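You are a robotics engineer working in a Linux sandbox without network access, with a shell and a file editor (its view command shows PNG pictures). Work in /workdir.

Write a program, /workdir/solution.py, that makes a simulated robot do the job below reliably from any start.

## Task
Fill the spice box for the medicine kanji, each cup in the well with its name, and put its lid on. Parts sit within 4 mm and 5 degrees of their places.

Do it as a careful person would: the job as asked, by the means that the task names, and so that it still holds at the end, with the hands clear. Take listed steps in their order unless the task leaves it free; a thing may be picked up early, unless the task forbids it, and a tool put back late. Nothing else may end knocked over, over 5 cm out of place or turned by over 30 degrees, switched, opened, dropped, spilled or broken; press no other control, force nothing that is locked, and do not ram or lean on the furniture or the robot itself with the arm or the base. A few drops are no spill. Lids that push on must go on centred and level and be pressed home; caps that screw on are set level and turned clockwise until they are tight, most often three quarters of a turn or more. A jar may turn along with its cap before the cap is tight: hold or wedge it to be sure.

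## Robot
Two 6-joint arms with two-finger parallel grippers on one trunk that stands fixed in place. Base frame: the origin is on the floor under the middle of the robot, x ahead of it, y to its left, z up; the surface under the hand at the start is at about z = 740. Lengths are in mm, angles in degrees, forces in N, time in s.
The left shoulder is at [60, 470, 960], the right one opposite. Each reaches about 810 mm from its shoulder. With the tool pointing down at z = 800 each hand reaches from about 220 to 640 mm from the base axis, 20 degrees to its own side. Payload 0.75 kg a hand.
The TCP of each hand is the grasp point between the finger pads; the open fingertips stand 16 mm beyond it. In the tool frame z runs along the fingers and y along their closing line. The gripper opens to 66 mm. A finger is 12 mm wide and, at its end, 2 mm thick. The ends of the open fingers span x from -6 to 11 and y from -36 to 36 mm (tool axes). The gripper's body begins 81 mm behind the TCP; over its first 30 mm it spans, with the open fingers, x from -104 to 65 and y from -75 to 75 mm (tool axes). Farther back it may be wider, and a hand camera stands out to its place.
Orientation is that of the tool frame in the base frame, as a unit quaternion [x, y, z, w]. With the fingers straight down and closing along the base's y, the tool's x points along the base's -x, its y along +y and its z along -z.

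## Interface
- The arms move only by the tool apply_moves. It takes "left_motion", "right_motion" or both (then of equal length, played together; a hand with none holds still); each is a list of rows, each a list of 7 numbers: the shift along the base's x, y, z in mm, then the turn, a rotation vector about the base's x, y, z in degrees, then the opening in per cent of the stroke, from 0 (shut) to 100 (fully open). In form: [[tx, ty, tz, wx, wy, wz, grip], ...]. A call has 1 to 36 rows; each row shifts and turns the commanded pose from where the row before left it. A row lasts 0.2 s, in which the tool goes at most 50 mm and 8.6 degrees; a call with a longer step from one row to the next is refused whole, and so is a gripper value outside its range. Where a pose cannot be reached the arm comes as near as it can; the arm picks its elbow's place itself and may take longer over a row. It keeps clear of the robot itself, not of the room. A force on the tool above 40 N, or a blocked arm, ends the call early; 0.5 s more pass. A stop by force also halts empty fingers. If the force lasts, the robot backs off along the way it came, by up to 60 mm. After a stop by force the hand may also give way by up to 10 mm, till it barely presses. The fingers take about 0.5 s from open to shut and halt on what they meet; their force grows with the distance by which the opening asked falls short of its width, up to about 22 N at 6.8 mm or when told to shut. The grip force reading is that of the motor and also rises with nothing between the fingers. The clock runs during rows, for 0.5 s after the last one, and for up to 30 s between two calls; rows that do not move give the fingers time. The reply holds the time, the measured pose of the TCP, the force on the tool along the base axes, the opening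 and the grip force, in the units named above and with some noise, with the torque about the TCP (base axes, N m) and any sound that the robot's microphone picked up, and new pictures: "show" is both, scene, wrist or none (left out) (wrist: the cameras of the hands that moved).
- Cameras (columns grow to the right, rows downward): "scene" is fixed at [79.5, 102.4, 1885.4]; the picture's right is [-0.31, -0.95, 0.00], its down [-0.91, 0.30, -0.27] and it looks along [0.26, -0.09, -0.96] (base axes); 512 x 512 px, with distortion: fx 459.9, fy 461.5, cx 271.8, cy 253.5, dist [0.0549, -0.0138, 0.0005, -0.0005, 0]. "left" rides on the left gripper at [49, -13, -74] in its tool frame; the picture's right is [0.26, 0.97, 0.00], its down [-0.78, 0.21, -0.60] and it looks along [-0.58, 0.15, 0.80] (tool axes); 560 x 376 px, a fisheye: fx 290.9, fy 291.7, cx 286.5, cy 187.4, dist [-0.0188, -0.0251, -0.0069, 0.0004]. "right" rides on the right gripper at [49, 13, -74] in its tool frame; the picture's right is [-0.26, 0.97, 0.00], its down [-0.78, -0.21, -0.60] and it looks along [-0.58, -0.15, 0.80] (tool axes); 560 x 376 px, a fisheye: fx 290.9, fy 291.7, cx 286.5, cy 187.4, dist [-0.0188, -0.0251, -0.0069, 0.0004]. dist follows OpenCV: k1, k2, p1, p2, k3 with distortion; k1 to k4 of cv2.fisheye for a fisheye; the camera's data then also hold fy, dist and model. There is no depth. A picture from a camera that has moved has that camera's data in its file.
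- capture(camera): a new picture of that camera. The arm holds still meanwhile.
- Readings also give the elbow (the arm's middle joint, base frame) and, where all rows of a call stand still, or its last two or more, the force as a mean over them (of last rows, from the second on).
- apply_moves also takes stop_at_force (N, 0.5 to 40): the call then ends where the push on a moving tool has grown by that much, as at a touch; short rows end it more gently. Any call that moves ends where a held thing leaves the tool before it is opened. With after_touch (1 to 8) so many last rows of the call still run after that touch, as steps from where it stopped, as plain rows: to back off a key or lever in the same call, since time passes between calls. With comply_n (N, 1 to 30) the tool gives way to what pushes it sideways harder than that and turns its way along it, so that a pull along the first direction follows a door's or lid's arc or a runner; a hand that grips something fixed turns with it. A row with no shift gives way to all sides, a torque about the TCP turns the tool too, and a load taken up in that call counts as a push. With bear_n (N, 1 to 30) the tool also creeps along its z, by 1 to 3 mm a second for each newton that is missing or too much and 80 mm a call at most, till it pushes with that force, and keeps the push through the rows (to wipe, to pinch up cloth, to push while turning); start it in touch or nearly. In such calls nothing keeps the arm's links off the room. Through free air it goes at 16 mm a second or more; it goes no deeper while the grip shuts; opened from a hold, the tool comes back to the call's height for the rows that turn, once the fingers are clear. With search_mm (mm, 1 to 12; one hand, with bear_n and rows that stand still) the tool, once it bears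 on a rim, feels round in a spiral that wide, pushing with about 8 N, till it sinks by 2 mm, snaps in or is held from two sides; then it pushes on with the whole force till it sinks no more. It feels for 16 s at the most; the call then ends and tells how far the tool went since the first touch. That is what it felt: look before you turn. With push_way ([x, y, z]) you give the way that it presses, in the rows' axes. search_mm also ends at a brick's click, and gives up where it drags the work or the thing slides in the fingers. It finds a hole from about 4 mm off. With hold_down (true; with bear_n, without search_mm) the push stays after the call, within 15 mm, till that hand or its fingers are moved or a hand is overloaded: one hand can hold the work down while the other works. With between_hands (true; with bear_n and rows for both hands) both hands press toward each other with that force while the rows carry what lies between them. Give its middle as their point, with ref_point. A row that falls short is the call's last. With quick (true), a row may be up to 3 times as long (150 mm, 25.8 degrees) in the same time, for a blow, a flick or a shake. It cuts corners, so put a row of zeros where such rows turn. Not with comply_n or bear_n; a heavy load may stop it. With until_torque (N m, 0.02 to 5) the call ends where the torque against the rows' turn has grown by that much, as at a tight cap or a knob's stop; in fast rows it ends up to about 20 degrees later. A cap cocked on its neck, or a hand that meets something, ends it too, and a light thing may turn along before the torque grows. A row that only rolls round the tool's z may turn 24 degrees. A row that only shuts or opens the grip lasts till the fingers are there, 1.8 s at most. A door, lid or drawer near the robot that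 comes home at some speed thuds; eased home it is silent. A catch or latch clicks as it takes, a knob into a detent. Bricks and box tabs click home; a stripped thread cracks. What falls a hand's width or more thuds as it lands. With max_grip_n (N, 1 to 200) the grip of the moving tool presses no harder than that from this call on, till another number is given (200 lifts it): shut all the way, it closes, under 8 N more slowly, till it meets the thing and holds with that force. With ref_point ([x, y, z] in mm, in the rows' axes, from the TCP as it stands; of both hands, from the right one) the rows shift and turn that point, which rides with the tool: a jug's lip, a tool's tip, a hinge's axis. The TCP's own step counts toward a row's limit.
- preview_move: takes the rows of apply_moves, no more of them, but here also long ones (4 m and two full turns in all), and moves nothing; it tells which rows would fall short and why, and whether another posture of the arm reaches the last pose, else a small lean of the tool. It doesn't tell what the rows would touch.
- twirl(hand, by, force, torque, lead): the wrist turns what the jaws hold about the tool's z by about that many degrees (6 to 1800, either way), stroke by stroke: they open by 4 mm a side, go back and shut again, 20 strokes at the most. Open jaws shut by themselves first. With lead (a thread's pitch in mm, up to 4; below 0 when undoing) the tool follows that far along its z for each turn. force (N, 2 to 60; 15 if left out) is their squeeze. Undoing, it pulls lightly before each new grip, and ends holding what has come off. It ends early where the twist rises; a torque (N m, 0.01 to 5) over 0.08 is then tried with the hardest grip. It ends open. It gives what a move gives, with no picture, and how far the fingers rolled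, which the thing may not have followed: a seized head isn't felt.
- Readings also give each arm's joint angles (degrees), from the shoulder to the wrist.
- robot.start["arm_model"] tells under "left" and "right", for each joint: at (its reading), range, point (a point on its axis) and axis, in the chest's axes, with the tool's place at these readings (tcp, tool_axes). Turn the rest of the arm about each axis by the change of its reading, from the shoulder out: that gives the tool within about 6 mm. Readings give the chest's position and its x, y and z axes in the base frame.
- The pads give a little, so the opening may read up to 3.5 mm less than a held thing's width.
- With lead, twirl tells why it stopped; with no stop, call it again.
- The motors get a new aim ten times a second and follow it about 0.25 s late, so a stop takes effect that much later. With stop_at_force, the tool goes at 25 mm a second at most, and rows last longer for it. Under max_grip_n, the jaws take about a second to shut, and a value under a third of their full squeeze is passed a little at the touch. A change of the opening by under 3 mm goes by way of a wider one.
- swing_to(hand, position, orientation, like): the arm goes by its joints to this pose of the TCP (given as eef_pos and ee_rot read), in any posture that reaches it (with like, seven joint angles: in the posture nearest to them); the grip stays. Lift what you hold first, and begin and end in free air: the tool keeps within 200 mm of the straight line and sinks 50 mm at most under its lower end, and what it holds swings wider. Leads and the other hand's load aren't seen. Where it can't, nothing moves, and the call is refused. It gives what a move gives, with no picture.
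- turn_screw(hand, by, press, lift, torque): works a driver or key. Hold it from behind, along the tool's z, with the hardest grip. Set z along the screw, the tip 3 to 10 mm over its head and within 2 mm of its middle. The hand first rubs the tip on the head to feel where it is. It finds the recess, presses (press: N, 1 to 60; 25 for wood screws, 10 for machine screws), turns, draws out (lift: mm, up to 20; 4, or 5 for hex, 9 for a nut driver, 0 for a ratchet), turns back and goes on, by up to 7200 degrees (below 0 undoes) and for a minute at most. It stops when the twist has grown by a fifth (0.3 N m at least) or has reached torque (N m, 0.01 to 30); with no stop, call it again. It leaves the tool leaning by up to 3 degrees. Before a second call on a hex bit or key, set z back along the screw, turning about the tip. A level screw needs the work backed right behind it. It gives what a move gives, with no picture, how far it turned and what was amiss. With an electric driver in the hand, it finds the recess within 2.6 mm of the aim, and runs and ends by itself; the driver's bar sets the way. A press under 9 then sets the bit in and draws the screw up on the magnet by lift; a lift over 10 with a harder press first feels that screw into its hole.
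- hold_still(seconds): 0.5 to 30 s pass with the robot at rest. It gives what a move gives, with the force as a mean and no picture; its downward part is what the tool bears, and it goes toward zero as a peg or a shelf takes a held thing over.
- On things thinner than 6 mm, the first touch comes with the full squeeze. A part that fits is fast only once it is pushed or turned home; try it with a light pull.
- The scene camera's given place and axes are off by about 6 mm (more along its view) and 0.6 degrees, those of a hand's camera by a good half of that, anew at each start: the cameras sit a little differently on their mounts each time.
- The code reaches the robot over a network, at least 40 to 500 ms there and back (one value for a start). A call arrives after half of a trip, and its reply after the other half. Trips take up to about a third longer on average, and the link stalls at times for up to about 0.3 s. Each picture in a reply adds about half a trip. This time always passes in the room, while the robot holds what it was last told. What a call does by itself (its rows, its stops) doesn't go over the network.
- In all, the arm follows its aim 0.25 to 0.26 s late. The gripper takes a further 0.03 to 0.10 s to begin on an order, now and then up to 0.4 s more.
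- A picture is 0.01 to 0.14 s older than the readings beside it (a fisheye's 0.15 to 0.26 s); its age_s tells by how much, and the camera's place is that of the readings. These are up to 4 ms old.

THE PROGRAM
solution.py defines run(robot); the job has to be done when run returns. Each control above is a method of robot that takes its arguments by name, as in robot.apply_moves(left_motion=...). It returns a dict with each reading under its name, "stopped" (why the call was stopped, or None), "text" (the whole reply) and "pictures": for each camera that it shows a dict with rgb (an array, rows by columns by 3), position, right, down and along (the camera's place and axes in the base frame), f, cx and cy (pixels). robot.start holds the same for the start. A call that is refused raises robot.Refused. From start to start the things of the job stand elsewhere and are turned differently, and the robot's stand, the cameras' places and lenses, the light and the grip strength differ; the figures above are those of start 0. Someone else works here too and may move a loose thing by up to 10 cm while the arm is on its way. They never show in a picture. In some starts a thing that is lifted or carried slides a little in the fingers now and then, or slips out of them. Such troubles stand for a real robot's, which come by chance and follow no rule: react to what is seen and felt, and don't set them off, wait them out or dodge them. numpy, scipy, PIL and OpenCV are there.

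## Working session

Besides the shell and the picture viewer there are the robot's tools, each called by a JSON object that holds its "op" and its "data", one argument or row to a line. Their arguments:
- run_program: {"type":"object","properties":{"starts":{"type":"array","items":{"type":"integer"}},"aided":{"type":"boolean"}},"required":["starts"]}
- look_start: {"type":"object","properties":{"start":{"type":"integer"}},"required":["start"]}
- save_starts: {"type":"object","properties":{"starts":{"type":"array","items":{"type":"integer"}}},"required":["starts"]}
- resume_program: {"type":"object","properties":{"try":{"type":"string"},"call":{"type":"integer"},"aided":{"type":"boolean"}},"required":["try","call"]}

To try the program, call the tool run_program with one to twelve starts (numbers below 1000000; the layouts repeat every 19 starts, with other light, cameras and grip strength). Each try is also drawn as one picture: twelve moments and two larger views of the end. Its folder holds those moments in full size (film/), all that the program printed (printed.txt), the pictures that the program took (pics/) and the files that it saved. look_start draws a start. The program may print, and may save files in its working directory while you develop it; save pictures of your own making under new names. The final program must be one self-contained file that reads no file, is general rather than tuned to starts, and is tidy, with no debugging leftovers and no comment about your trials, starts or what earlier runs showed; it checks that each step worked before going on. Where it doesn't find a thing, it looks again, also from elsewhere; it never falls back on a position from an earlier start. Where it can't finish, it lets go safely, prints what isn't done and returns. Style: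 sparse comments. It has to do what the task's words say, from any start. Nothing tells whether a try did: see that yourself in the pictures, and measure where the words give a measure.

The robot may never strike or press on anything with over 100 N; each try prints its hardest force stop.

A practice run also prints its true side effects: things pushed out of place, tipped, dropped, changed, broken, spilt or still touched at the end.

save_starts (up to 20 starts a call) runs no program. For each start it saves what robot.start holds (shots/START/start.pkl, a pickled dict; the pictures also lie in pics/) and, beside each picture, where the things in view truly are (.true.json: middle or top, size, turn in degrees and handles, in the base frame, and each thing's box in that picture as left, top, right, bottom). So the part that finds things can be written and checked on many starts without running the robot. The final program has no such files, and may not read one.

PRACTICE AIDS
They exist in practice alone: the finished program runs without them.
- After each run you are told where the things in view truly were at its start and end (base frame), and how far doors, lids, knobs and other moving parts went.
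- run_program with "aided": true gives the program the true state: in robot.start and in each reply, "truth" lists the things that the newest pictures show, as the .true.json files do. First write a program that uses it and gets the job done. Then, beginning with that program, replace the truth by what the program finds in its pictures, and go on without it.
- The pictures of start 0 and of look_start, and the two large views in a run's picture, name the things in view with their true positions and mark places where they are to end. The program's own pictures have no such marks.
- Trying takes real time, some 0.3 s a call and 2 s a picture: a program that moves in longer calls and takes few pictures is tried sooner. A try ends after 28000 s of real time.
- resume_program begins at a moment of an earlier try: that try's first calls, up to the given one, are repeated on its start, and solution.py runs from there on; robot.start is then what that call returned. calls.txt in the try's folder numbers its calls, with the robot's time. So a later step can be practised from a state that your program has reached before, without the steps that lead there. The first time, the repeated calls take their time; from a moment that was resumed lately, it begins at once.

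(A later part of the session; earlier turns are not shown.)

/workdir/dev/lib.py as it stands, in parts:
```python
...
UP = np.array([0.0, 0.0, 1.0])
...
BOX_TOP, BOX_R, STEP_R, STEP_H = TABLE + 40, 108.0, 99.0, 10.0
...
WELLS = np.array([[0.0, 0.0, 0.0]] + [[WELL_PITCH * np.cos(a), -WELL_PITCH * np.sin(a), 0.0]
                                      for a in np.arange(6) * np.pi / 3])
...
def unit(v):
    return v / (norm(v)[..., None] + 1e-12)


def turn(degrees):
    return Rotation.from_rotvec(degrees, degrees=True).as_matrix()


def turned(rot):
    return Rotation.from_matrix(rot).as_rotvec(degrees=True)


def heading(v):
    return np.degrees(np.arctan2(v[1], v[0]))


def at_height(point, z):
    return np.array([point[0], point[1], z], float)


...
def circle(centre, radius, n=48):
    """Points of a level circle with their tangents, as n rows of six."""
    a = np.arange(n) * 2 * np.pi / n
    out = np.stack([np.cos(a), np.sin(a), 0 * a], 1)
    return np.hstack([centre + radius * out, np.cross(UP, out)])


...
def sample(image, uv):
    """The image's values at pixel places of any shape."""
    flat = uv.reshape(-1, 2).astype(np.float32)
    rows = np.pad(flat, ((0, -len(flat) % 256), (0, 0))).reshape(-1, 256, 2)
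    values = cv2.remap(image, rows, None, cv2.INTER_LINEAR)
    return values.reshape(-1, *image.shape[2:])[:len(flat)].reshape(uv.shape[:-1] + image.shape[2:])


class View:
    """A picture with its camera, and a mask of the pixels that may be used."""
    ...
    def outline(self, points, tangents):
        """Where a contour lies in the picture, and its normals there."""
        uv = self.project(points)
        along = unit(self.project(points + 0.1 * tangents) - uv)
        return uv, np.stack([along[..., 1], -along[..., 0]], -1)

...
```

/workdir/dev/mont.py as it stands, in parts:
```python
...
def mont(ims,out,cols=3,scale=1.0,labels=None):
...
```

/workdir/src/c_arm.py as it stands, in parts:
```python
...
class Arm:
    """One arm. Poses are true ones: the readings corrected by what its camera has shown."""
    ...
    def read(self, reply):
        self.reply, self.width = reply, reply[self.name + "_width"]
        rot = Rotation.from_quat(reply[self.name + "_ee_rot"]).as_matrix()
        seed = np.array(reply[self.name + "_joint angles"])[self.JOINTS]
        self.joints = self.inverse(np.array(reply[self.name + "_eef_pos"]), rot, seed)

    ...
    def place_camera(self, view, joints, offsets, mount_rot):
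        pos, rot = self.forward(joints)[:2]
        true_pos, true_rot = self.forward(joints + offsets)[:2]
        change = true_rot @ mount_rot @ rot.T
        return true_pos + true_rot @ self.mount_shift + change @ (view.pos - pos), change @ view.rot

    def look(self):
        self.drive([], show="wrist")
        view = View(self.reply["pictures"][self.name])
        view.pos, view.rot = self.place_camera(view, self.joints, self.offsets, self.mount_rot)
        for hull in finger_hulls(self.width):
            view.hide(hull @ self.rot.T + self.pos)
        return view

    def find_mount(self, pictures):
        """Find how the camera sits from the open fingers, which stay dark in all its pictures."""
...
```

View /workdir/v/a.png

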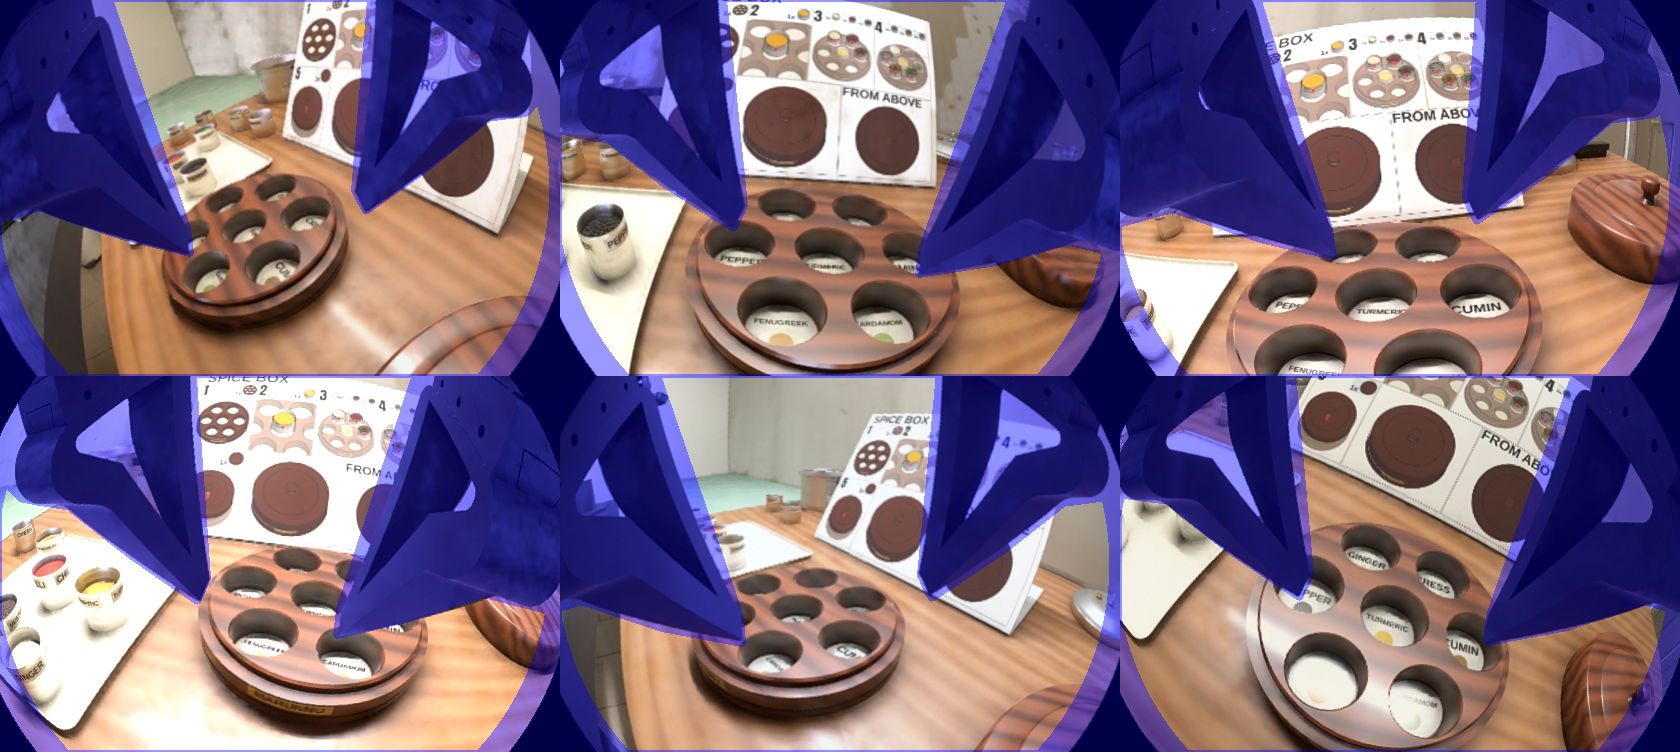

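```bash
cd /workdir; cat >> src/c_arm.py <<'EOF'
    def calibrate(self, sightings):
        """Fit the joints' offsets so that all sightings show one level box; returns it and the worst miss."""
        def poses(x):
            for joints, view, pos, rot in sightings:
                eye, axes = self.place_camera(view, joints, x[:6], turn(x[6:9]) @ self.mount_rot)
                yield eye + axes @ pos, axes @ rot

        def misses(x):
            rows = []
            for pos, rot in poses(x):
                twist = turned(turn(UP * (heading(rot[:, 0]) - x[11] + 30) // 60 * -60) @ rot @ turn(-UP * x[11]))
                rows.append(np.r_[(pos - at_height(x[9:11], BOX_TOP)) / 0.6, twist / 0.25])
            return np.concatenate(rows + [x[:9] / [0.8, 1, 1, 2, 2, 3, 0.2, 0.2, 0.2]])

        pos, rot = list(poses(np.zeros(9)))[-1]
        fit = least_squares(misses, np.r_[np.zeros(9), pos[:2], heading(rot[:, 0])], max_nfev=12)
        return fit.x, abs(fit.fun[:-9]).max()

EOF
cat src/[a-y]_*.py > dev/lib.py
cat > dev/t12.py <<'EOF'
import sys; sys.path.insert(0,'dev')
import lib
from lib import *; from mont import mont; import pickle, types, time
np.set_printoptions(precision=2,suppress=True,linewidth=200)
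out=pickle.load(open('dev/boxfits2.pkl','rb')); keep=[]
for st in (12,6,4):
    log=pickle.load(open(f'runs/004_start{st}/log.pkl','rb'))
    for h in('right','left'):
        a=Arm(types.SimpleNamespace(start=log[0][2]),h); a.drive=lambda *x,**k:0
        O=[o for o in out if o['st']==st and o['h']==h]
        a.read(O[0]['r']); a.find_mount([o['r']['pictures'][h] for o in O[:6]])
        S=[];Q=[];V=[]
        for o in O:
            a.read(o['r']); v=a.look(); raw=View(o['r']['pictures'][h])
            t=v.pos+v.rot@raw.rot.T@(o['t']-raw.pos+o['R']@[0,0,1.5])*1.03; R=v.rot@raw.rot.T@o['R']
            t,R,q=v.fit(box_edges,t,R,[20]*3+[10]*3); Q.append(q)
            S.append((a.joints,raw,(t-v.pos)@v.rot,v.rot.T@R)); V.append(v)
        def errs(x):
            E=[]
            for j,raw,p,r in S:
                eye,ax=a.place_camera(raw,j,x[:6],turn(x[6:9])@a.mount_rot); w=turned(ax@r@turn(-UP*x[11])); R=ax@r
                E.append(np.r_[eye+ax@p-at_height(x[9:11],BOX_TOP),np.degrees(R[:2,2]),(heading(R[:,0])-x[11]+30)%60-30])
            return np.array(E)
        x,w=a.calibrate(S); print(st,h,'q',np.round(np.min(Q),2),np.round(np.mean(Q),2),x,round(w,1),'\n   all ',errs(x).mean(0),errs(x).std(0))
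        x4,w=a.calibrate([S[i] for i in (0,1,2,3)]); print('   four',np.sqrt((errs(x4)**2).mean(0)),round(w,1))
        for v,(j,raw,p,r) in zip(V,S):
            v.pos,v.rot=a.place_camera(raw,j,x[:6],turn(x[6:9])@a.mount_rot); keep.append((v,v.pos+v.rot@p,v.rot@r))
for v,_,_ in keep: v.rgb=v.rgb.astype(np.uint8)
pickle.dump(keep[::3],open('dev/keep.pkl','wb'))
EOF
time python3 dev/t12.py
```

```text
12 right q 0.73 0.88 [  0.     0.44   0.04  -0.65  -2.24  -1.99   0.13  -0.35   0.02 418.    24.78  26.01] 5.3 
   all  [-0.   -0.    0.03  0.14 -0.02  0.  ] [0.62 0.41 0.79 0.29 0.21 0.16]
   four [1.11 0.53 0.95 0.33 0.22 0.18] 1.6
12 left q 0.71 0.87 [ -0.     0.54  -0.37  -0.09  -0.32   4.97  -0.35  -0.41  -0.02 413.92  23.45  26.07] 3.7 
   all  [-0.    0.    0.03  0.05 -0.03  0.  ] [0.95 0.64 0.47 0.28 0.24 0.19]
   four [1.22 0.72 0.59 0.28 0.3  0.31] 2.8
6 right q 0.77 0.89 [  0.     0.61  -0.3   -2.64  -1.95   0.93   0.19  -0.3    0.05 440.1  -13.84  20.96] 5.2 
   all  [-0.   -0.    0.05  0.12  0.03  0.  ] [0.9  0.62 0.8  0.24 0.21 0.22]
   four [0.9  0.65 1.08 0.21 0.32 0.25] 2.3
6 left q 0.77 0.89 [ -0.     0.46  -0.56   2.93   1.32   0.38   0.04  -0.22   0.01 417.55 -18.44  20.81] 3.7 
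   all  [ 0.    0.    0.05  0.05 -0.09  0.  ] [0.98 0.54 0.59 0.31 0.31 0.22]
   four [1.45 0.7  0.86 0.3  0.41 0.32] 2.0
4 right q 0.68 0.87 [ -0.     0.07   0.22  -0.73   0.44  -1.29  -0.09  -0.13  -0.   392.69 -66.44  39.8 ] 3.8 
   all  [ 0.   -0.    0.05 -0.01  0.08 -0.  ] [0.57 0.85 0.61 0.23 0.36 0.25]
   four [0.99 1.25 0.82 0.38 0.48 0.33] 3.1
4 left q 0.72 0.89 [  0.     0.29  -0.14   0.22   0.46  -1.46  -0.16   0.05   0.01 389.27 -67.51  39.95] 3.0 
   all  [-0.    0.    0.01  0.03  0.   -0.  ] [0.68 0.79 0.63 0.21 0.26 0.16]
   four [0.99 1.08 0.66 0.22 0.29 0.2 ] 2.6
real	0m18.771s
user	0m15.590s
sys	0m3.055s
```

```bash
cd /workdir; cat > dev/t13.py <<'EOF'
import sys; sys.path.insert(0,'dev')
from lib import *; from mont import mont; import pickle
keep=pickle.load(open('dev/keep.pkl','rb'))
def acc(cs,rs,zs,n,lo,hi):
    A=np.zeros((len(zs),len(rs))); N=A+1e-6; C=circle(np.zeros(3),1,n); e=C[:,:3]; tn=C[:,3:]
    for v,t,R in keep:
        gy,gx=np.gradient(v.tones,axis=(0,1)); G=np.dstack([(gx*gx).sum(2),(gx*gy).sum(2),(gy*gy).sum(2),v.free])
        for c0 in cs:
            tow=unit(((v.pos-t)@R-c0)*[1,1,0]); k=(e@tow>lo)&(e@tow<=hi)
            P=(c0+rs[None,:,None,None]*e[k][None,None]+zs[:,None,None,None]*UP)@R.T+t
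            uv,nn=v.outline(P,tn[k]@R.T); g=sample(G,uv); val=np.sqrt(np.maximum(g[...,0]*nn[...,0]**2+2*g[...,1]*nn[...,0]*nn[...,1]+g[...,2]*nn[...,1]**2,0)); m=g[...,3]>0.99
            A+=(np.minimum(val,0.06)*m).sum(2); N+=m.sum(2)
    return A/N
def show(A,rs,zs,s):
    B=(A-A.min())/(A.max()-A.min()); im=cv2.applyColorMap((B*255).astype(np.uint8),cv2.COLORMAP_TURBO)[::-1]
    pk=(A==ndimage.maximum_filter(A,5))&(B>0.45)
    print(' '.join(f'({rs[j]:.1f},{zs[i]:.1f}:{B[i,j]:.2f})' for i,j in zip(*np.nonzero(pk))))
    return cv2.resize(im,None,fx=s,fy=s,interpolation=cv2.INTER_NEAREST)
ims=[]
for lo,hi in((0.2,1),(-1,0.2)):
    rs=np.arange(21,31,0.2); zs=np.arange(-32,4,0.5); ims.append(show(acc(WELLS,rs,zs,24,lo,hi),rs,zs,5))
for lo,hi in((0.7,1),(0,0.7),(-1,0)):
    rs=np.arange(93,113,0.4); zs=np.arange(-30,6,0.5); ims.append(show(acc([np.zeros(3)],rs,zs,96,lo,hi),rs,zs,5))
mont(ims,'v/a.png',5)
EOF
time python3 dev/t13.py
```

```text
(25.4,-3.0:1.00)
(23.0,-26.0:0.85) (25.8,-1.0:1.00)
(109.0,-22.5:0.63) (107.8,-11.5:0.94) (99.4,-9.5:1.00) (97.4,-6.0:0.97) (99.0,-3.5:0.98) (97.0,-1.5:0.99)
(93.0,-30.0:0.58) (107.4,-30.0:0.56) (107.8,-10.5:1.00) (99.0,-9.0:0.93) (99.4,-5.0:0.96) (99.0,-3.5:0.96) (97.0,-3.0:1.00)
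(93.0,-30.0:0.46) (105.8,-7.5:1.00)
real	0m20.130s
user	0m19.119s
sys	0m1.310s
```

View /workdir/v/a.png

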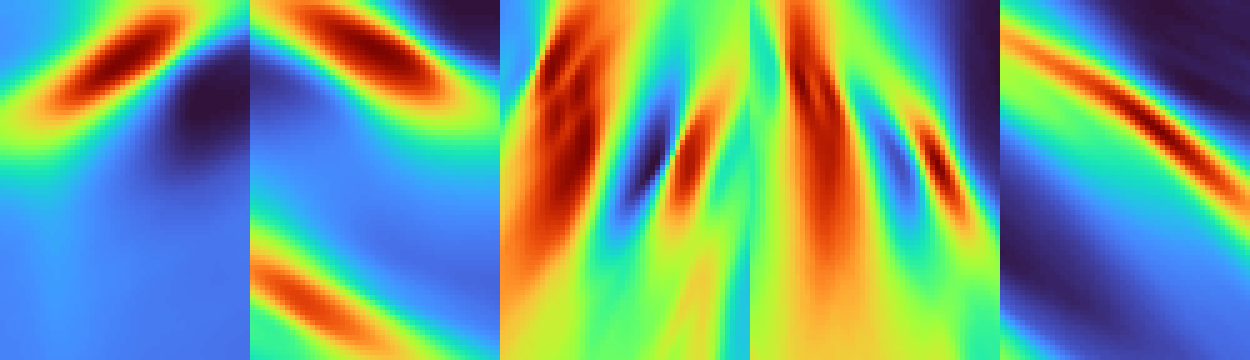

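```bash
cd /workdir; ls -la . src dev runs; cat src/a_head.py; cat src/b_view.py
```

```text
.:
total 40
drwxr-xr-x  9 agent agent 4096 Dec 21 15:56 .
drwxr-xr-x 22 root  root  4096 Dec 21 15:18 ..
drwxr-xr-x  3 agent agent 4096 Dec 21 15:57 dev
drwxr-xr-x  2 agent agent 4096 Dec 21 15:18 pics
drwxr-xr-x  8 agent agent 4096 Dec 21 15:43 runs
drwxr-xr-x 21 agent agent 4096 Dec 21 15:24 shots
-rw-r--r--  1 agent agent 1194 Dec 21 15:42 solution.py
drwxr-xr-x  2 agent agent 4096 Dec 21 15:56 src
drwxr-xr-x  3 agent agent 4096 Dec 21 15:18 start0
drwxr-xr-x  2 agent agent 4096 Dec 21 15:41 v

dev:
total 376452
drwxr-xr-x 3 agent agent      4096 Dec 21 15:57 .
drwxr-xr-x 9 agent agent      4096 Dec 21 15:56 ..
drwxr-xr-x 2 agent agent      4096 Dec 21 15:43 __pycache__
-rw-r--r-- 1 agent agent      1873 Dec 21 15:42 base.py
-rw-r--r-- 1 agent agent  96653242 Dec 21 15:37 boxfits.pkl
-rw-r--r-- 1 agent agent  96653276 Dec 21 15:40 boxfits2.pkl
-rw-r--r-- 1 agent agent      1432 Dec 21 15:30 cam.py
-rw-r--r-- 1 agent agent      3627 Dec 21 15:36 fit.py
-rw-r--r-- 1 agent agent 192062030 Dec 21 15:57 keep.pkl
-rw-r--r-- 1 agent agent      1677 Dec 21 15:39 kin.py
-rw-r--r-- 1 agent agent     19684 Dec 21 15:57 lib.py
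-rwxr-xr-x 1 agent agent       165 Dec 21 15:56 mk.sh
-rw-r--r-- 1 agent agent       845 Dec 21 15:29 mont.py
-rw-r--r-- 1 agent agent       860 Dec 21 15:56 rec.py
-rw-r--r-- 1 agent agent       274 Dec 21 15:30 t1.py
-rw-r--r-- 1 agent agent       791 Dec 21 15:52 t10.py
-rw-r--r-- 1 agent agent       977 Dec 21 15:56 t11.py
-rw-r--r-- 1 agent agent      1770 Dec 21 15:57 t12.py
-rw-r--r-- 1 agent agent      1495 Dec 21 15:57 t13.py
-rw-r--r-- 1 agent agent      1046 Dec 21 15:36 t2.py
-rw-r--r-- 1 agent agent      1871 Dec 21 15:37 t3.py
-rw-r--r-- 1 agent agent       828 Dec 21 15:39 t4.py
-rw-r--r-- 1 agent agent      2255 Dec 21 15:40 t5.py
-rw-r--r-- 1 agent agent      1338 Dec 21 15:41 t6.py
-rw-r--r-- 1 agent agent       721 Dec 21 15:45 t7.py
-rw-r--r-- 1 agent agent       705 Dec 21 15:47 t8.py
-rw-r--r-- 1 agent agent      2859 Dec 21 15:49 t9.py

runs:
total 32
drwxr-xr-x 8 agent agent 4096 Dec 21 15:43 .
drwxr-xr-x 9 agent agent 4096 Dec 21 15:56 ..
drwxr-xr-x 3 agent agent 4096 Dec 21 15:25 002_start2
drwxr-xr-x 4 agent agent 4096 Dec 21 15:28 003_start2
drwxr-xr-x 4 agent agent 4096 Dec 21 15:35 004_start12
drwxr-xr-x 4 agent agent 4096 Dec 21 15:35 004_start4
drwxr-xr-x 4 agent agent 4096 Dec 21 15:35 004_start6
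drwxr-xr-x 4 agent agent 4096 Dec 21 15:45 005_start6

src:
total 36
drwxr-xr-x 2 agent agent 4096 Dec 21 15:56 .
drwxr-xr-x 9 agent agent 4096 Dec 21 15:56 ..
-rw-r--r-- 1 agent agent 2292 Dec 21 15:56 a_head.py
-rw-r--r-- 1 agent agent 8562 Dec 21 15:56 b_view.py
-rw-r--r-- 1 agent agent 8830 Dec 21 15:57 c_arm.py
"""Fill the spice box: each cup into the well with its name, then the lid."""
import cv2
import numpy as np
from scipy import ndimage
from scipy.optimize import least_squares, linear_sum_assignment
from scipy.spatial.transform import Rotation

UP = np.array([0.0, 0.0, 1.0])
TABLE = 740.0

# Shapes in mm. The box's frame has its origin in the middle of its top face.
BOX_TOP, BOX_R, STEP_R, STEP_H = TABLE + 40, 108.0, 99.0, 10.0
WELL_R, WELL_DEPTH, WELL_PITCH, CHAMFER = 26.2, 26.5, 68.0, 1.5
CUP_R, CUP_H = 24.4, 46.0
CUP_TOP = TABLE + CUP_H + 2
FINGER = np.array([[-22.0, 5.2, -45], [-2.0, 0.2, 15.5], [7.8, 0.6, 16.6], [16.3, 18.3, -25]])

# The leaflet's order: the middle well, then the others clockwise.
ORDER = ["turmeric", "ginger", "cress", "cumin", "cardamom", "fenugreek", "pepper"]
WELLS = np.array([[0.0, 0.0, 0.0]] + [[WELL_PITCH * np.cos(a), -WELL_PITCH * np.sin(a), 0.0]
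                                      for a in np.arange(6) * np.pi / 3])


class Trouble(Exception):
    """A step failed."""


# ---------------------------------------------------------------- geometry

def norm(v):
    return np.linalg.norm(v, axis=-1)


def unit(v):
    return v / (norm(v)[..., None] + 1e-12)


def turn(degrees):
    return Rotation.from_rotvec(degrees, degrees=True).as_matrix()


def turned(rot):
    return Rotation.from_matrix(rot).as_rotvec(degrees=True)


def heading(v):
    return np.degrees(np.arctan2(v[1], v[0]))


def at_height(point, z):
    return np.array([point[0], point[1], z], float)


def hand_rot(yaw, lean):
    """The fingers point down and lean towards yaw; they close along a level line."""
    return turn(UP * yaw) @ turn([0, -lean, 0]) @ np.diag([-1.0, 1.0, -1.0])


def circle(centre, radius, n=48):
    """Points of a level circle with their tangents, as n rows of six."""
    a = np.arange(n) * 2 * np.pi / n
    out = np.stack([np.cos(a), np.sin(a), 0 * a], 1)
    return np.hstack([centre + radius * out, np.cross(UP, out)])


def segment(a, b, n):
    u = (np.arange(n)[:, None] + 0.5) / n
    return np.hstack([a + u * (b - a), np.tile(unit(b - a), (n, 1))])


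def cylinder(top, radius, height, rot=np.eye(3)):
    rings = [circle(-UP * depth, radius, 24)[:, :3] for depth in (0, height / 2, height)]
    return np.vstack(rings) @ rot.T + top


# ---------------------------------------------------------------- pictures

def sample(image, uv):
    """The image's values at pixel places of any shape."""
    flat = uv.reshape(-1, 2).astype(np.float32)
    rows = np.pad(flat, ((0, -len(flat) % 256), (0, 0))).reshape(-1, 256, 2)
    values = cv2.remap(image, rows, None, cv2.INTER_LINEAR)
    return values.reshape(-1, *image.shape[2:])[:len(flat)].reshape(uv.shape[:-1] + image.shape[2:])


class View:
    """A picture with its camera, and a mask of the pixels that may be used."""

    def __init__(self, picture):
        self.rgb = picture["rgb"].astype(np.float32)
        self.pos = np.array(picture["position"], float)
        self.rot = turn(turned(np.array([picture["right"], picture["down"], picture["along"]]).T))
        self.focal = np.array([picture["f"], picture["fy"]])
        self.centre = np.array([picture["cx"], picture["cy"]])
        self.dist = np.array(picture["dist"])
        self.fisheye = picture["model"] == "fisheye"
        root = np.sqrt(self.rgb / 255 + 0.02)
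        red, green, blue = root.transpose(2, 0, 1)
        self.tones = cv2.GaussianBlur(np.dstack([root.mean(2), 2.5 * (red - green), 2 * (green - blue)]), (0, 0), 0.7)
        self.free = np.zeros(self.rgb.shape[:2], np.float32)
        self.free[2:-2, 2:-2] = 1
        if self.fisheye:
            rows, cols = np.indices(self.free.shape)
            self.free[np.hypot(cols - self.centre[0], rows - self.centre[1]) > 0.95 * self.focal[0]] = 0

    def project(self, points):
        p, k = (points - self.pos) @ self.rot, self.dist
        if self.fisheye:
            r = norm(p[..., :2]) + 1e-9
            angle = np.minimum(np.arctan2(r, p[..., 2]), 1.35)
            bent = angle * np.polyval([k[3], k[2], k[1], k[0], 1], angle ** 2)
            return p[..., :2] * (bent / r)[..., None] * self.focal + self.centre
        x, y = np.moveaxis(np.clip(p[..., :2] / np.maximum(p[..., 2:], 1), -1.2, 1.2), -1, 0)
        r2 = x * x + y * y
        gain = np.polyval([k[4], k[1], k[0], 1], r2)
        return np.stack([x * gain + 2 * k[2] * x * y + k[3] * (r2 + 2 * x * x),
                         y * gain + 2 * k[3] * x * y + k[2] * (r2 + 2 * y * y)], -1) * self.focal + self.centre

    def hide(self, points, margin=3):
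        hull = cv2.convexHull(np.round(self.project(points)).astype(np.int32))
        cv2.fillConvexPoly(self.free, hull, 0)
        cv2.polylines(self.free, [hull], True, 0, 2 * margin)

    def sees(self, points):
        return sample(self.free, self.project(points)) > 0.99

    def outline(self, points, tangents):
        """Where a contour lies in the picture, and its normals there."""
        uv = self.project(points)
        along = unit(self.project(points + 0.1 * tangents) - uv)
        return uv, np.stack([along[..., 1], -along[..., 0]], -1)

    def edges(self, uv, normals, reach):
        """The best edge within reach along each normal, with a weight."""
        steps = np.arange(-reach - 1, reach + 1.01, 0.5)
        line = uv[:, None] + steps[:, None] * normals[:, None]
        tones, free = sample(self.tones, line), sample(self.free, line) > 0.99
        slope = norm(tones[:, 2:] - tones[:, :-2]) * (free[:, 2:] & free[:, :-2])
        before, here, after, steps = slope[:, :-2], slope[:, 1:-1], slope[:, 2:], steps[2:-2]
        peak = (here > before) & (here >= after) & (before > 0) & (after > 0)
        merit = peak * np.sqrt(here) * np.exp(-0.8 * (steps / reach) ** 2)
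        best = np.arange(len(uv)), merit.argmax(1)
        a, b, c = before[best], here[best], after[best]
        shift = steps[best[1]] + np.clip(0.25 * (a - c) / np.minimum(a - 2 * b + c, -1e-9), -0.5, 0.5)
        return uv + shift[:, None] * normals, peak[best] * np.clip(b / 0.04, 0, 1)

    def fit(self, contour, pos, rot, spread, reaches=(6, 4, 3, 2, 2)):
        """Fit a body's pose to the picture's edges.

        contour(eye) gives its visible edges as seen from eye, in its own frame; spread is how far
        the pose may be off (mm and degrees). Returns the pose and the share of edges that fit.
        """
        prior, total = np.diag(1.0 / np.square(spread)), np.zeros(6)
        for reach in reaches:
            model = contour((self.pos - pos) @ rot)
            uv, normals = self.outline(model[:, :3] @ rot.T + pos, model[:, 3:] @ rot.T)
            found, weight = self.edges(uv, normals, reach)
            for _ in range(4):
                arms = model[:, :3] @ rot.T
                uv = self.project(arms + pos)
                miss = ((found - uv) * normals).sum(1)
                shift = ((self.project(arms + pos + 0.01 * np.eye(3)[:, None]) - uv) * normals).sum(2).T / 0.01
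                jac = np.hstack([shift, np.radians(np.cross(arms, shift))])
                trust = weight / (1 + (miss / max(0.6, reach / 4)) ** 2) * 0.5
                step = np.linalg.solve(jac.T * trust @ jac + prior, jac.T @ (trust * miss) - prior @ total)
                pos, rot, total = pos + step[:3], turn(step[3:]) @ rot, total + step
        visible = (sample(self.free, uv) > 0.99).sum()
        return pos, rot, (weight * (abs(miss) < 1.0)).sum() / max(visible, 0.35 * len(uv))

    def from_above(self, centre, half, step):
        """A level grid round centre, and its places in the picture."""
        ticks = np.arange(-half, half + 1e-6, step)
        grid = centre + np.stack(np.meshgrid(ticks, ticks, [0.0], indexing="ij"), -1)[:, :, 0]
        return grid, self.project(grid)

    def rings(self, uv, radius):
        """How well a ring of this radius, in cells, matches the edges round each cell of a grid."""
        tones = cv2.GaussianBlur(sample(self.tones, uv), (0, 0), 0.8)
        free = cv2.erode(sample(self.free, uv), np.ones((3, 3))) > 0.99
        gx, gy = np.gradient(tones, axis=(0, 1))
        xx, xy, yy = (gx * gx).sum(2), (gx * gy).sum(2), (gy * gy).sum(2)
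        gain = free / (xx + yy + 0.015 ** 2)
        ticks = np.arange(-int(radius) - 3, int(radius) + 4)
        x, y = np.meshgrid(ticks, ticks, indexing="ij")
        ring, angle = np.exp(-0.5 * (np.hypot(x, y) - radius) ** 2), 2 * np.arctan2(y, x)
        return sum(cv2.filter2D(part * gain, -1, ring * wave / ring.sum(), borderType=cv2.BORDER_CONSTANT)
                   for part, wave in ((xx - yy, np.cos(angle)), (2 * xy, np.sin(angle))))


def finger_edges(width):
    parts = []
    for side in (1, -1):
        corners = (FINGER + [0, width / 2, 0]) * [1, side, 1]
        parts += [segment(corners[i], corners[i + 1], n) * np.repeat([1, side], 3)
                  for i, n in enumerate((30, 6, 24))]
    return np.vstack(parts)


def finger_hulls(width):
    blade = np.vstack([FINGER[1:3], [[-30, 7.2, -70], [20.4, 27, -45], [20, 5, -45], [0, 32, -70]]])
    root = np.array([[x, y, z] for x, z in ((19, -38), (27, -47), (30, -60), (20, -75), (-15, -70))
                     for y in (5, 29)])
    for side in (1, -1):
        for corners in (blade, root):
            corners = (corners + [0, width / 2, 0]) * [1, side, 1]
            yield np.vstack([corners, ((corners[:, None] + corners) / 2).reshape(-1, 3)])


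def box_edges(eye, wells=range(7)):
    parts = []
    for well in WELLS[list(wells)]:
        mouth = circle(well - UP * CHAMFER, WELL_R)
        out = unit(mouth[:, :3] - (well - UP * CHAMFER))
        masked = ((eye - mouth[:, :3]) * (out - UP)).sum(1) > 0
        mouth[masked, :3] += CHAMFER * (out[masked] + UP)
        label = circle(well - UP * WELL_DEPTH, LABEL_R, 24)
        crossing = label[:, :3] + (eye - label[:, :3]) * WELL_DEPTH / (eye[2] + WELL_DEPTH)
        parts += [mouth, label[norm(crossing - well) < WELL_R - 3]]
    return np.vstack(parts)


LABEL_R = 23.5


def search_box(view, near, half, scales=(1.0,)):
    """The best match of the seven wells within half of near: score, place and turn."""
    step = 1.5
    grid, uv = view.from_above(at_height(near, BOX_TOP), half + BOX_R, step)
    best = -1.0, None, None
    for scale in scales:
        rings = cv2.dilate(view.rings(uv, WELL_R * scale / step), np.ones((3, 3)))
        for yaw in range(0, 60, 3):
            cells = WELLS @ turn(UP * yaw).T * scale / step
            score = sum(cv2.warpAffine(rings, np.float32([[1, 0, -col], [0, 1, -row]]), rings.shape[::-1])
                        for row, col, _ in cells) / len(WELLS)
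            cell = np.unravel_index(score.argmax(), score.shape)
            if score[cell] > best[0]:
                best = score[cell], view.pos + (grid[cell] - view.pos) / scale, turn(UP * yaw)
    return best
```

```bash
cd /workdir; cat src/c_arm.py; cat dev/mk.sh dev/rec.py dev/mont.py; cat solution.py
```

```text
# ---------------------------------------------------------------- arms

class Arm:
    """One arm. Poses are true ones: the readings corrected by what its camera has shown."""

    JOINTS = [0, 1, 3, 4, 5, 6]

    def __init__(self, robot, name):
        self.robot, self.name, self.side = robot, name, 1 if name == "left" else -1
        model, chest = robot.start["arm_model"][name], np.array(robot.start["chest position"])
        self.rest, self.limits = np.array(model["at"])[self.JOINTS], np.array(model["range"])[self.JOINTS]
        self.axes = unit(np.array(model["axis"])[self.JOINTS])
        self.pivots = np.array(model["point"])[self.JOINTS] + chest
        self.rest_pos, self.rest_rot = np.array(model["tcp"]) + chest, turn(turned(np.array(model["tool_axes"]).T))
        self.shoulder = self.pivots[1]
        self.span = norm(np.diff(self.pivots[[1, 2, 4]], axis=0)).sum()
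        self.wrist = (self.rest_pos - self.pivots[4]) @ self.rest_rot
        self.offsets = np.zeros(6)
        self.mount_shift, self.mount_rot = np.zeros(3), np.eye(3)
        # Friction lets each joint trail its command by up to play degrees; slack is by how much it does.
        self.play, self.slack = np.array([0.3, 0.75, 0.5, 0.1, 0.1, 0.1]), np.zeros(6)
        self.grip = 100.0
        self.read(robot.start)

    def forward(self, joints):
        rot, shift, axes, pivots = np.eye(3), np.zeros(3), [], []
        for axis, pivot, joint in zip(self.axes, self.pivots, turn(self.axes * (joints - self.rest)[:, None])):
            axes.append(rot @ axis)
            pivots.append(rot @ pivot + shift)
            rot, shift = rot @ joint, rot @ (pivot - joint @ pivot) + shift
        return rot @ self.rest_pos + shift, rot @ self.rest_rot, np.array(axes), np.array(pivots)

    def inverse(self, pos, rot, joints):
        for _ in range(40):
            here, facing, axes, pivots = self.forward(joints)
            miss = np.r_[pos - here, 3 * turned(rot @ facing.T)]
            if abs(miss).max() < 0.005:
                break
            jac = np.vstack([np.radians(np.cross(axes, here - pivots)).T, 3 * axes.T])
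            step = np.linalg.solve(jac.T @ jac + 1e-3 * np.eye(6), jac.T @ miss)
            joints = joints + step / max(1, abs(step).max() / 20)
        return joints

    def spare_reach(self, pos, rot):
        return self.span - norm(pos - rot @ self.wrist - self.shoulder)

    def bearing(self, point):
        return heading(point[:2] - self.shoulder[:2])

    def read(self, reply):
        self.reply, self.width = reply, reply[self.name + "_width"]
        rot = Rotation.from_quat(reply[self.name + "_ee_rot"]).as_matrix()
        seed = np.array(reply[self.name + "_joint angles"])[self.JOINTS]
        self.joints = self.inverse(np.array(reply[self.name + "_eef_pos"]), rot, seed)

    @property
    def pos(self):
        return self.forward(self.joints + self.offsets)[0]

    @property
    def rot(self):
        return self.forward(self.joints + self.offsets)[1]

    def drive(self, path, still=1, **options):
        """Follow joint angles row by row, commanding ahead of each joint by its friction."""
        start, slack, last, commands = self.joints, self.slack, self.joints, [self.joints + self.slack]
        for joints in path:
            moving = abs(joints - last) > 0.025
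            slack = np.where(moving, np.sign(joints - last) * self.play, slack)
            last = np.where(moving, joints, last)
            commands.append(last + slack)
        poses, rows = [self.forward(command)[:2] for command in commands], []
        for (pos0, rot0), (pos1, rot1) in zip(poses, poses[1:]):
            step = np.r_[pos1 - pos0, turned(rot1 @ rot0.T)]
            n = int(max(norm(step[:3]) / 49, norm(step[3:]) / 8.5)) + 1
            rows += [[*map(float, step / n), self.grip]] * n
        rows += [[0.0] * 6 + [self.grip]] * still
        show = options.pop("show", "none")
        while rows:
            part, rows = rows[:36], rows[36:]
            self.read(self.robot.apply_moves(**{self.name + "_motion": part}, show="none" if rows else show, **options))
            if self.reply["stopped"]:
                self.slack = np.zeros(6)
                return False
        moved, behind = self.joints - start, commands[-1] - self.joints
        crossed = (self.slack * moved < 0) & (slack * moved > 0) & (abs(moved) > 0.1) & (abs(self.slack) >= self.play)
        if abs(moved).max() < 8 and not options:
            seen = (abs(self.slack) + behind * np.sign(moved)) / 2
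            self.play = np.where(crossed, np.clip(0.6 * self.play + 0.4 * seen, 0.03, 1.6), self.play)
        driven = (slack * moved > 0) & (abs(moved) > 0.1) if len(path) < 3 else abs(last - start) > 1
        self.slack = np.where(driven, np.sign(slack) * self.play, np.clip(behind, -self.play, self.play))
        return True

    def move(self, pos, rot=None, step=40.0, within=None, **options):
        """Go straight to a pose; with within, correct till that near. False where the arm was stopped."""
        here, facing = self.pos, self.rot
        rot = facing if rot is None else rot
        twist = turned(rot @ facing.T)
        n = int(max(norm(pos - here) / step, norm(twist) / 7)) + 1
        path = [self.joints + self.offsets]
        for u in np.arange(1, n + 1) / n:
            path.append(self.inverse(here + u * (pos - here), turn(u * twist) @ facing, path[-1]))
        if not self.drive(np.array(path[1:]) - self.offsets, **options):
            return False
        return within is None or self.settle(pos, rot, within)

    def settle(self, pos, rot, within, tries=6):
        for _ in range(tries):
            askew = norm(turned(rot @ self.rot.T)) > max(0.5, within / 2)
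            if norm(pos - self.pos) < within and not askew:
                break
            goal = self.inverse(pos, rot if askew else self.rot, self.joints + self.offsets)
            if not self.drive([goal - self.offsets]):
                return False
        return True

    def set_grip(self, width, **options):
        self.grip = float(np.clip(width / 0.66, 0, 100))
        self.read(self.robot.apply_moves(**{self.name + "_motion": [[0.0] * 6 + [self.grip]] * 2}, **options))

    def place_camera(self, view, joints, offsets, mount_rot):
        pos, rot = self.forward(joints)[:2]
        true_pos, true_rot = self.forward(joints + offsets)[:2]
        change = true_rot @ mount_rot @ rot.T
        return true_pos + true_rot @ self.mount_shift + change @ (view.pos - pos), change @ view.rot

    def look(self):
        self.drive([], show="wrist")
        view = View(self.reply["pictures"][self.name])
        view.pos, view.rot = self.place_camera(view, self.joints, self.offsets, self.mount_rot)
        for hull in finger_hulls(self.width):
            view.hide(hull @ self.rot.T + self.pos)
        return view

    def find_mount(self, pictures):
        """Find how the camera sits from the open fingers, which stay dark in all its pictures."""
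        view = View(dict(self.reply["pictures"][self.name], rgb=np.mean([p["rgb"] for p in pictures], 0)))
        pos, rot = self.forward(self.joints)[:2]
        view.pos, view.rot = (view.pos - pos) @ rot, rot.T @ view.rot
        model, ticks = finger_edges(self.width), np.arange(-9.0, 10.0)
        shifts = np.stack(np.meshgrid(ticks, ticks, ticks), -1).reshape(-1, 3)
        uv, normals = view.project(model[:, :3] + shifts[:, None]), view.outline(model[:, :3], model[:, 3:])[1]
        light = np.clip(view.tones[..., 0], 0.3, 0.7)
        contrast = abs((sample(light, uv + 2.5 * normals) - sample(light, uv - 2.5 * normals)).sum(1))
        shift, rot, quality = view.fit(lambda eye: model, shifts[contrast.argmax()], np.eye(3), [4] * 3 + [0.3] * 3)
        if quality > 0.5:
            self.mount_shift, self.mount_rot = -shift @ rot, rot.T
        return quality

    def calibrate(self, sightings):
        """Fit the joints' offsets so that all sightings show one level box; returns it and the worst miss."""
        def poses(x):
            for joints, view, pos, rot in sightings:
                eye, axes = self.place_camera(view, joints, x[:6], turn(x[6:9]) @ self.mount_rot)
                yield eye + axes @ pos, axes @ rot

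        def misses(x):
            rows = []
            for pos, rot in poses(x):
                twist = turned(turn(UP * (heading(rot[:, 0]) - x[11] + 30) // 60 * -60) @ rot @ turn(-UP * x[11]))
                rows.append(np.r_[(pos - at_height(x[9:11], BOX_TOP)) / 0.6, twist / 0.25])
            return np.concatenate(rows + [x[:9] / [0.8, 1, 1, 2, 2, 3, 0.2, 0.2, 0.2]])

        pos, rot = list(poses(np.zeros(9)))[-1]
        fit = least_squares(misses, np.r_[np.zeros(9), pos[:2], heading(rot[:, 0])], max_nfev=12)
        return fit.x, abs(fit.fun[:-9]).max()

#!/bin/bash
# usage: mk.sh extra.py...
cd /workdir; cat src/[a-y]_*.py "$@" > dev/lib.py; cat dev/lib.py dev/rec.py > solution.py; python3 -m py_compile solution.py


class _Rec:
    def __init__(s, robot):
        s._r = robot; s.start = robot.start; s.Refused = robot.Refused; s.log = [('start', {}, robot.start)]
    def __getattr__(s, n):
        f = getattr(s._r, n)
        def g(**k):
            r = f(**k); s.log.append((n, k, r)); return r
        return g
_run = run
_NOTES = []
def note(tag, **k):
    import copy
    _NOTES.append((len(_REC.log) - 1, tag, copy.deepcopy(k)))
def run(robot):
    import pickle, sys, traceback
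    global _REC
    _REC = _Rec(robot); out = sys.stdout; sys.stdout = open('out.txt', 'w')
    try: _run(_REC)
    except Exception: traceback.print_exc(file=out); traceback.print_exc(file=sys.stdout)
    finally:
        sys.stdout.close(); sys.stdout = out
        pickle.dump((_REC.log, _NOTES), open('log.pkl', 'wb'))
        print(''.join(open('out.txt').readlines()[-2:])[-300:])
import sys,cv2,numpy as np
def mont(ims,out,cols=3,scale=1.0,labels=None):
    h=max(i.shape[0] for i in ims); w=max(i.shape[1] for i in ims)
    rows=-(-len(ims)//cols); M=np.zeros((rows*h,cols*w,3),np.uint8)
    for k,i in enumerate(ims):
        i=i.copy()
        if labels: cv2.putText(i,str(labels[k]),(4,16),0,0.5,(0,255,255),1)
        M[k//cols*h:k//cols*h+i.shape[0],k%cols*w:k%cols*w+i.shape[1]]=i
    if scale!=1: M=cv2.resize(M,None,fx=scale,fy=scale,interpolation=cv2.INTER_AREA if scale<1 else cv2.INTER_CUBIC)
    cv2.imwrite(out,M)
if __name__=='__main__':
    out,cols,scale=sys.argv[1],int(sys.argv[2]),float(sys.argv[3]); fs=sys.argv[4:]
    ims=[cv2.imread(f) for f in fs]
    ims=[i[::-1,::-1] if ('left' in f or 'right' in f) else i for i,f in zip(ims,fs)]
    mont(ims,out,cols,scale,[f.split('/')[-1][:-4] for f in fs])
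import sys; sys.path.insert(0,'/workdir/dev')
from base import *
def run(robot):
    b=Bot(robot); h='right'
    def go(p,R,**k):
        b.p[h],b.R[h]=b.meas(h)
        return b.go(h,p,R,**k)
    def st(d,n=1,still=1,tag='s',**k): b.rows(h,[[*(np.array(d)/n),0,0,0,100]]*n+[[0]*6+[100]]*still,tag=tag,**k)
    try:
        go([420,-110,900],tool(45,15),tag='go')
        for i in range(4): st([0,0,0],tag='zero')
        b.last=robot.hold_still(seconds=3); b.log.append(('hold',None,b.last))
        for i in range(12): st([0,0,-2],tag='z-2')
        for i in range(12): st([0,0,2],tag='z+2')
        for i in range(10): st([1.4,1.4,0],tag='r+2')
        for i in range(10): st([-1.4,-1.4,0],tag='r-2')
        for i in range(8): st([1.4,-1.4,0],tag='t+2')
        for i in range(8): st([-1.4,1.4,0],tag='t-2')
        for i in range(3): st([0,0,-10],n=4,tag='z-10')
        for i in range(3): st([0,0,10],n=4,tag='z+10')
        for i in range(2): st([0,0,-30],n=4,tag='z-30')
        for i in range(2): st([0,0,30],n=4,tag='z+30')
        for i in range(2): st([0,0,-30],n=4,tag='z-30s',stop_at_force=10)
        for i in range(2): st([0,0,30],n=4,still=8,tag='z+30w')
    finally: b.save()
```

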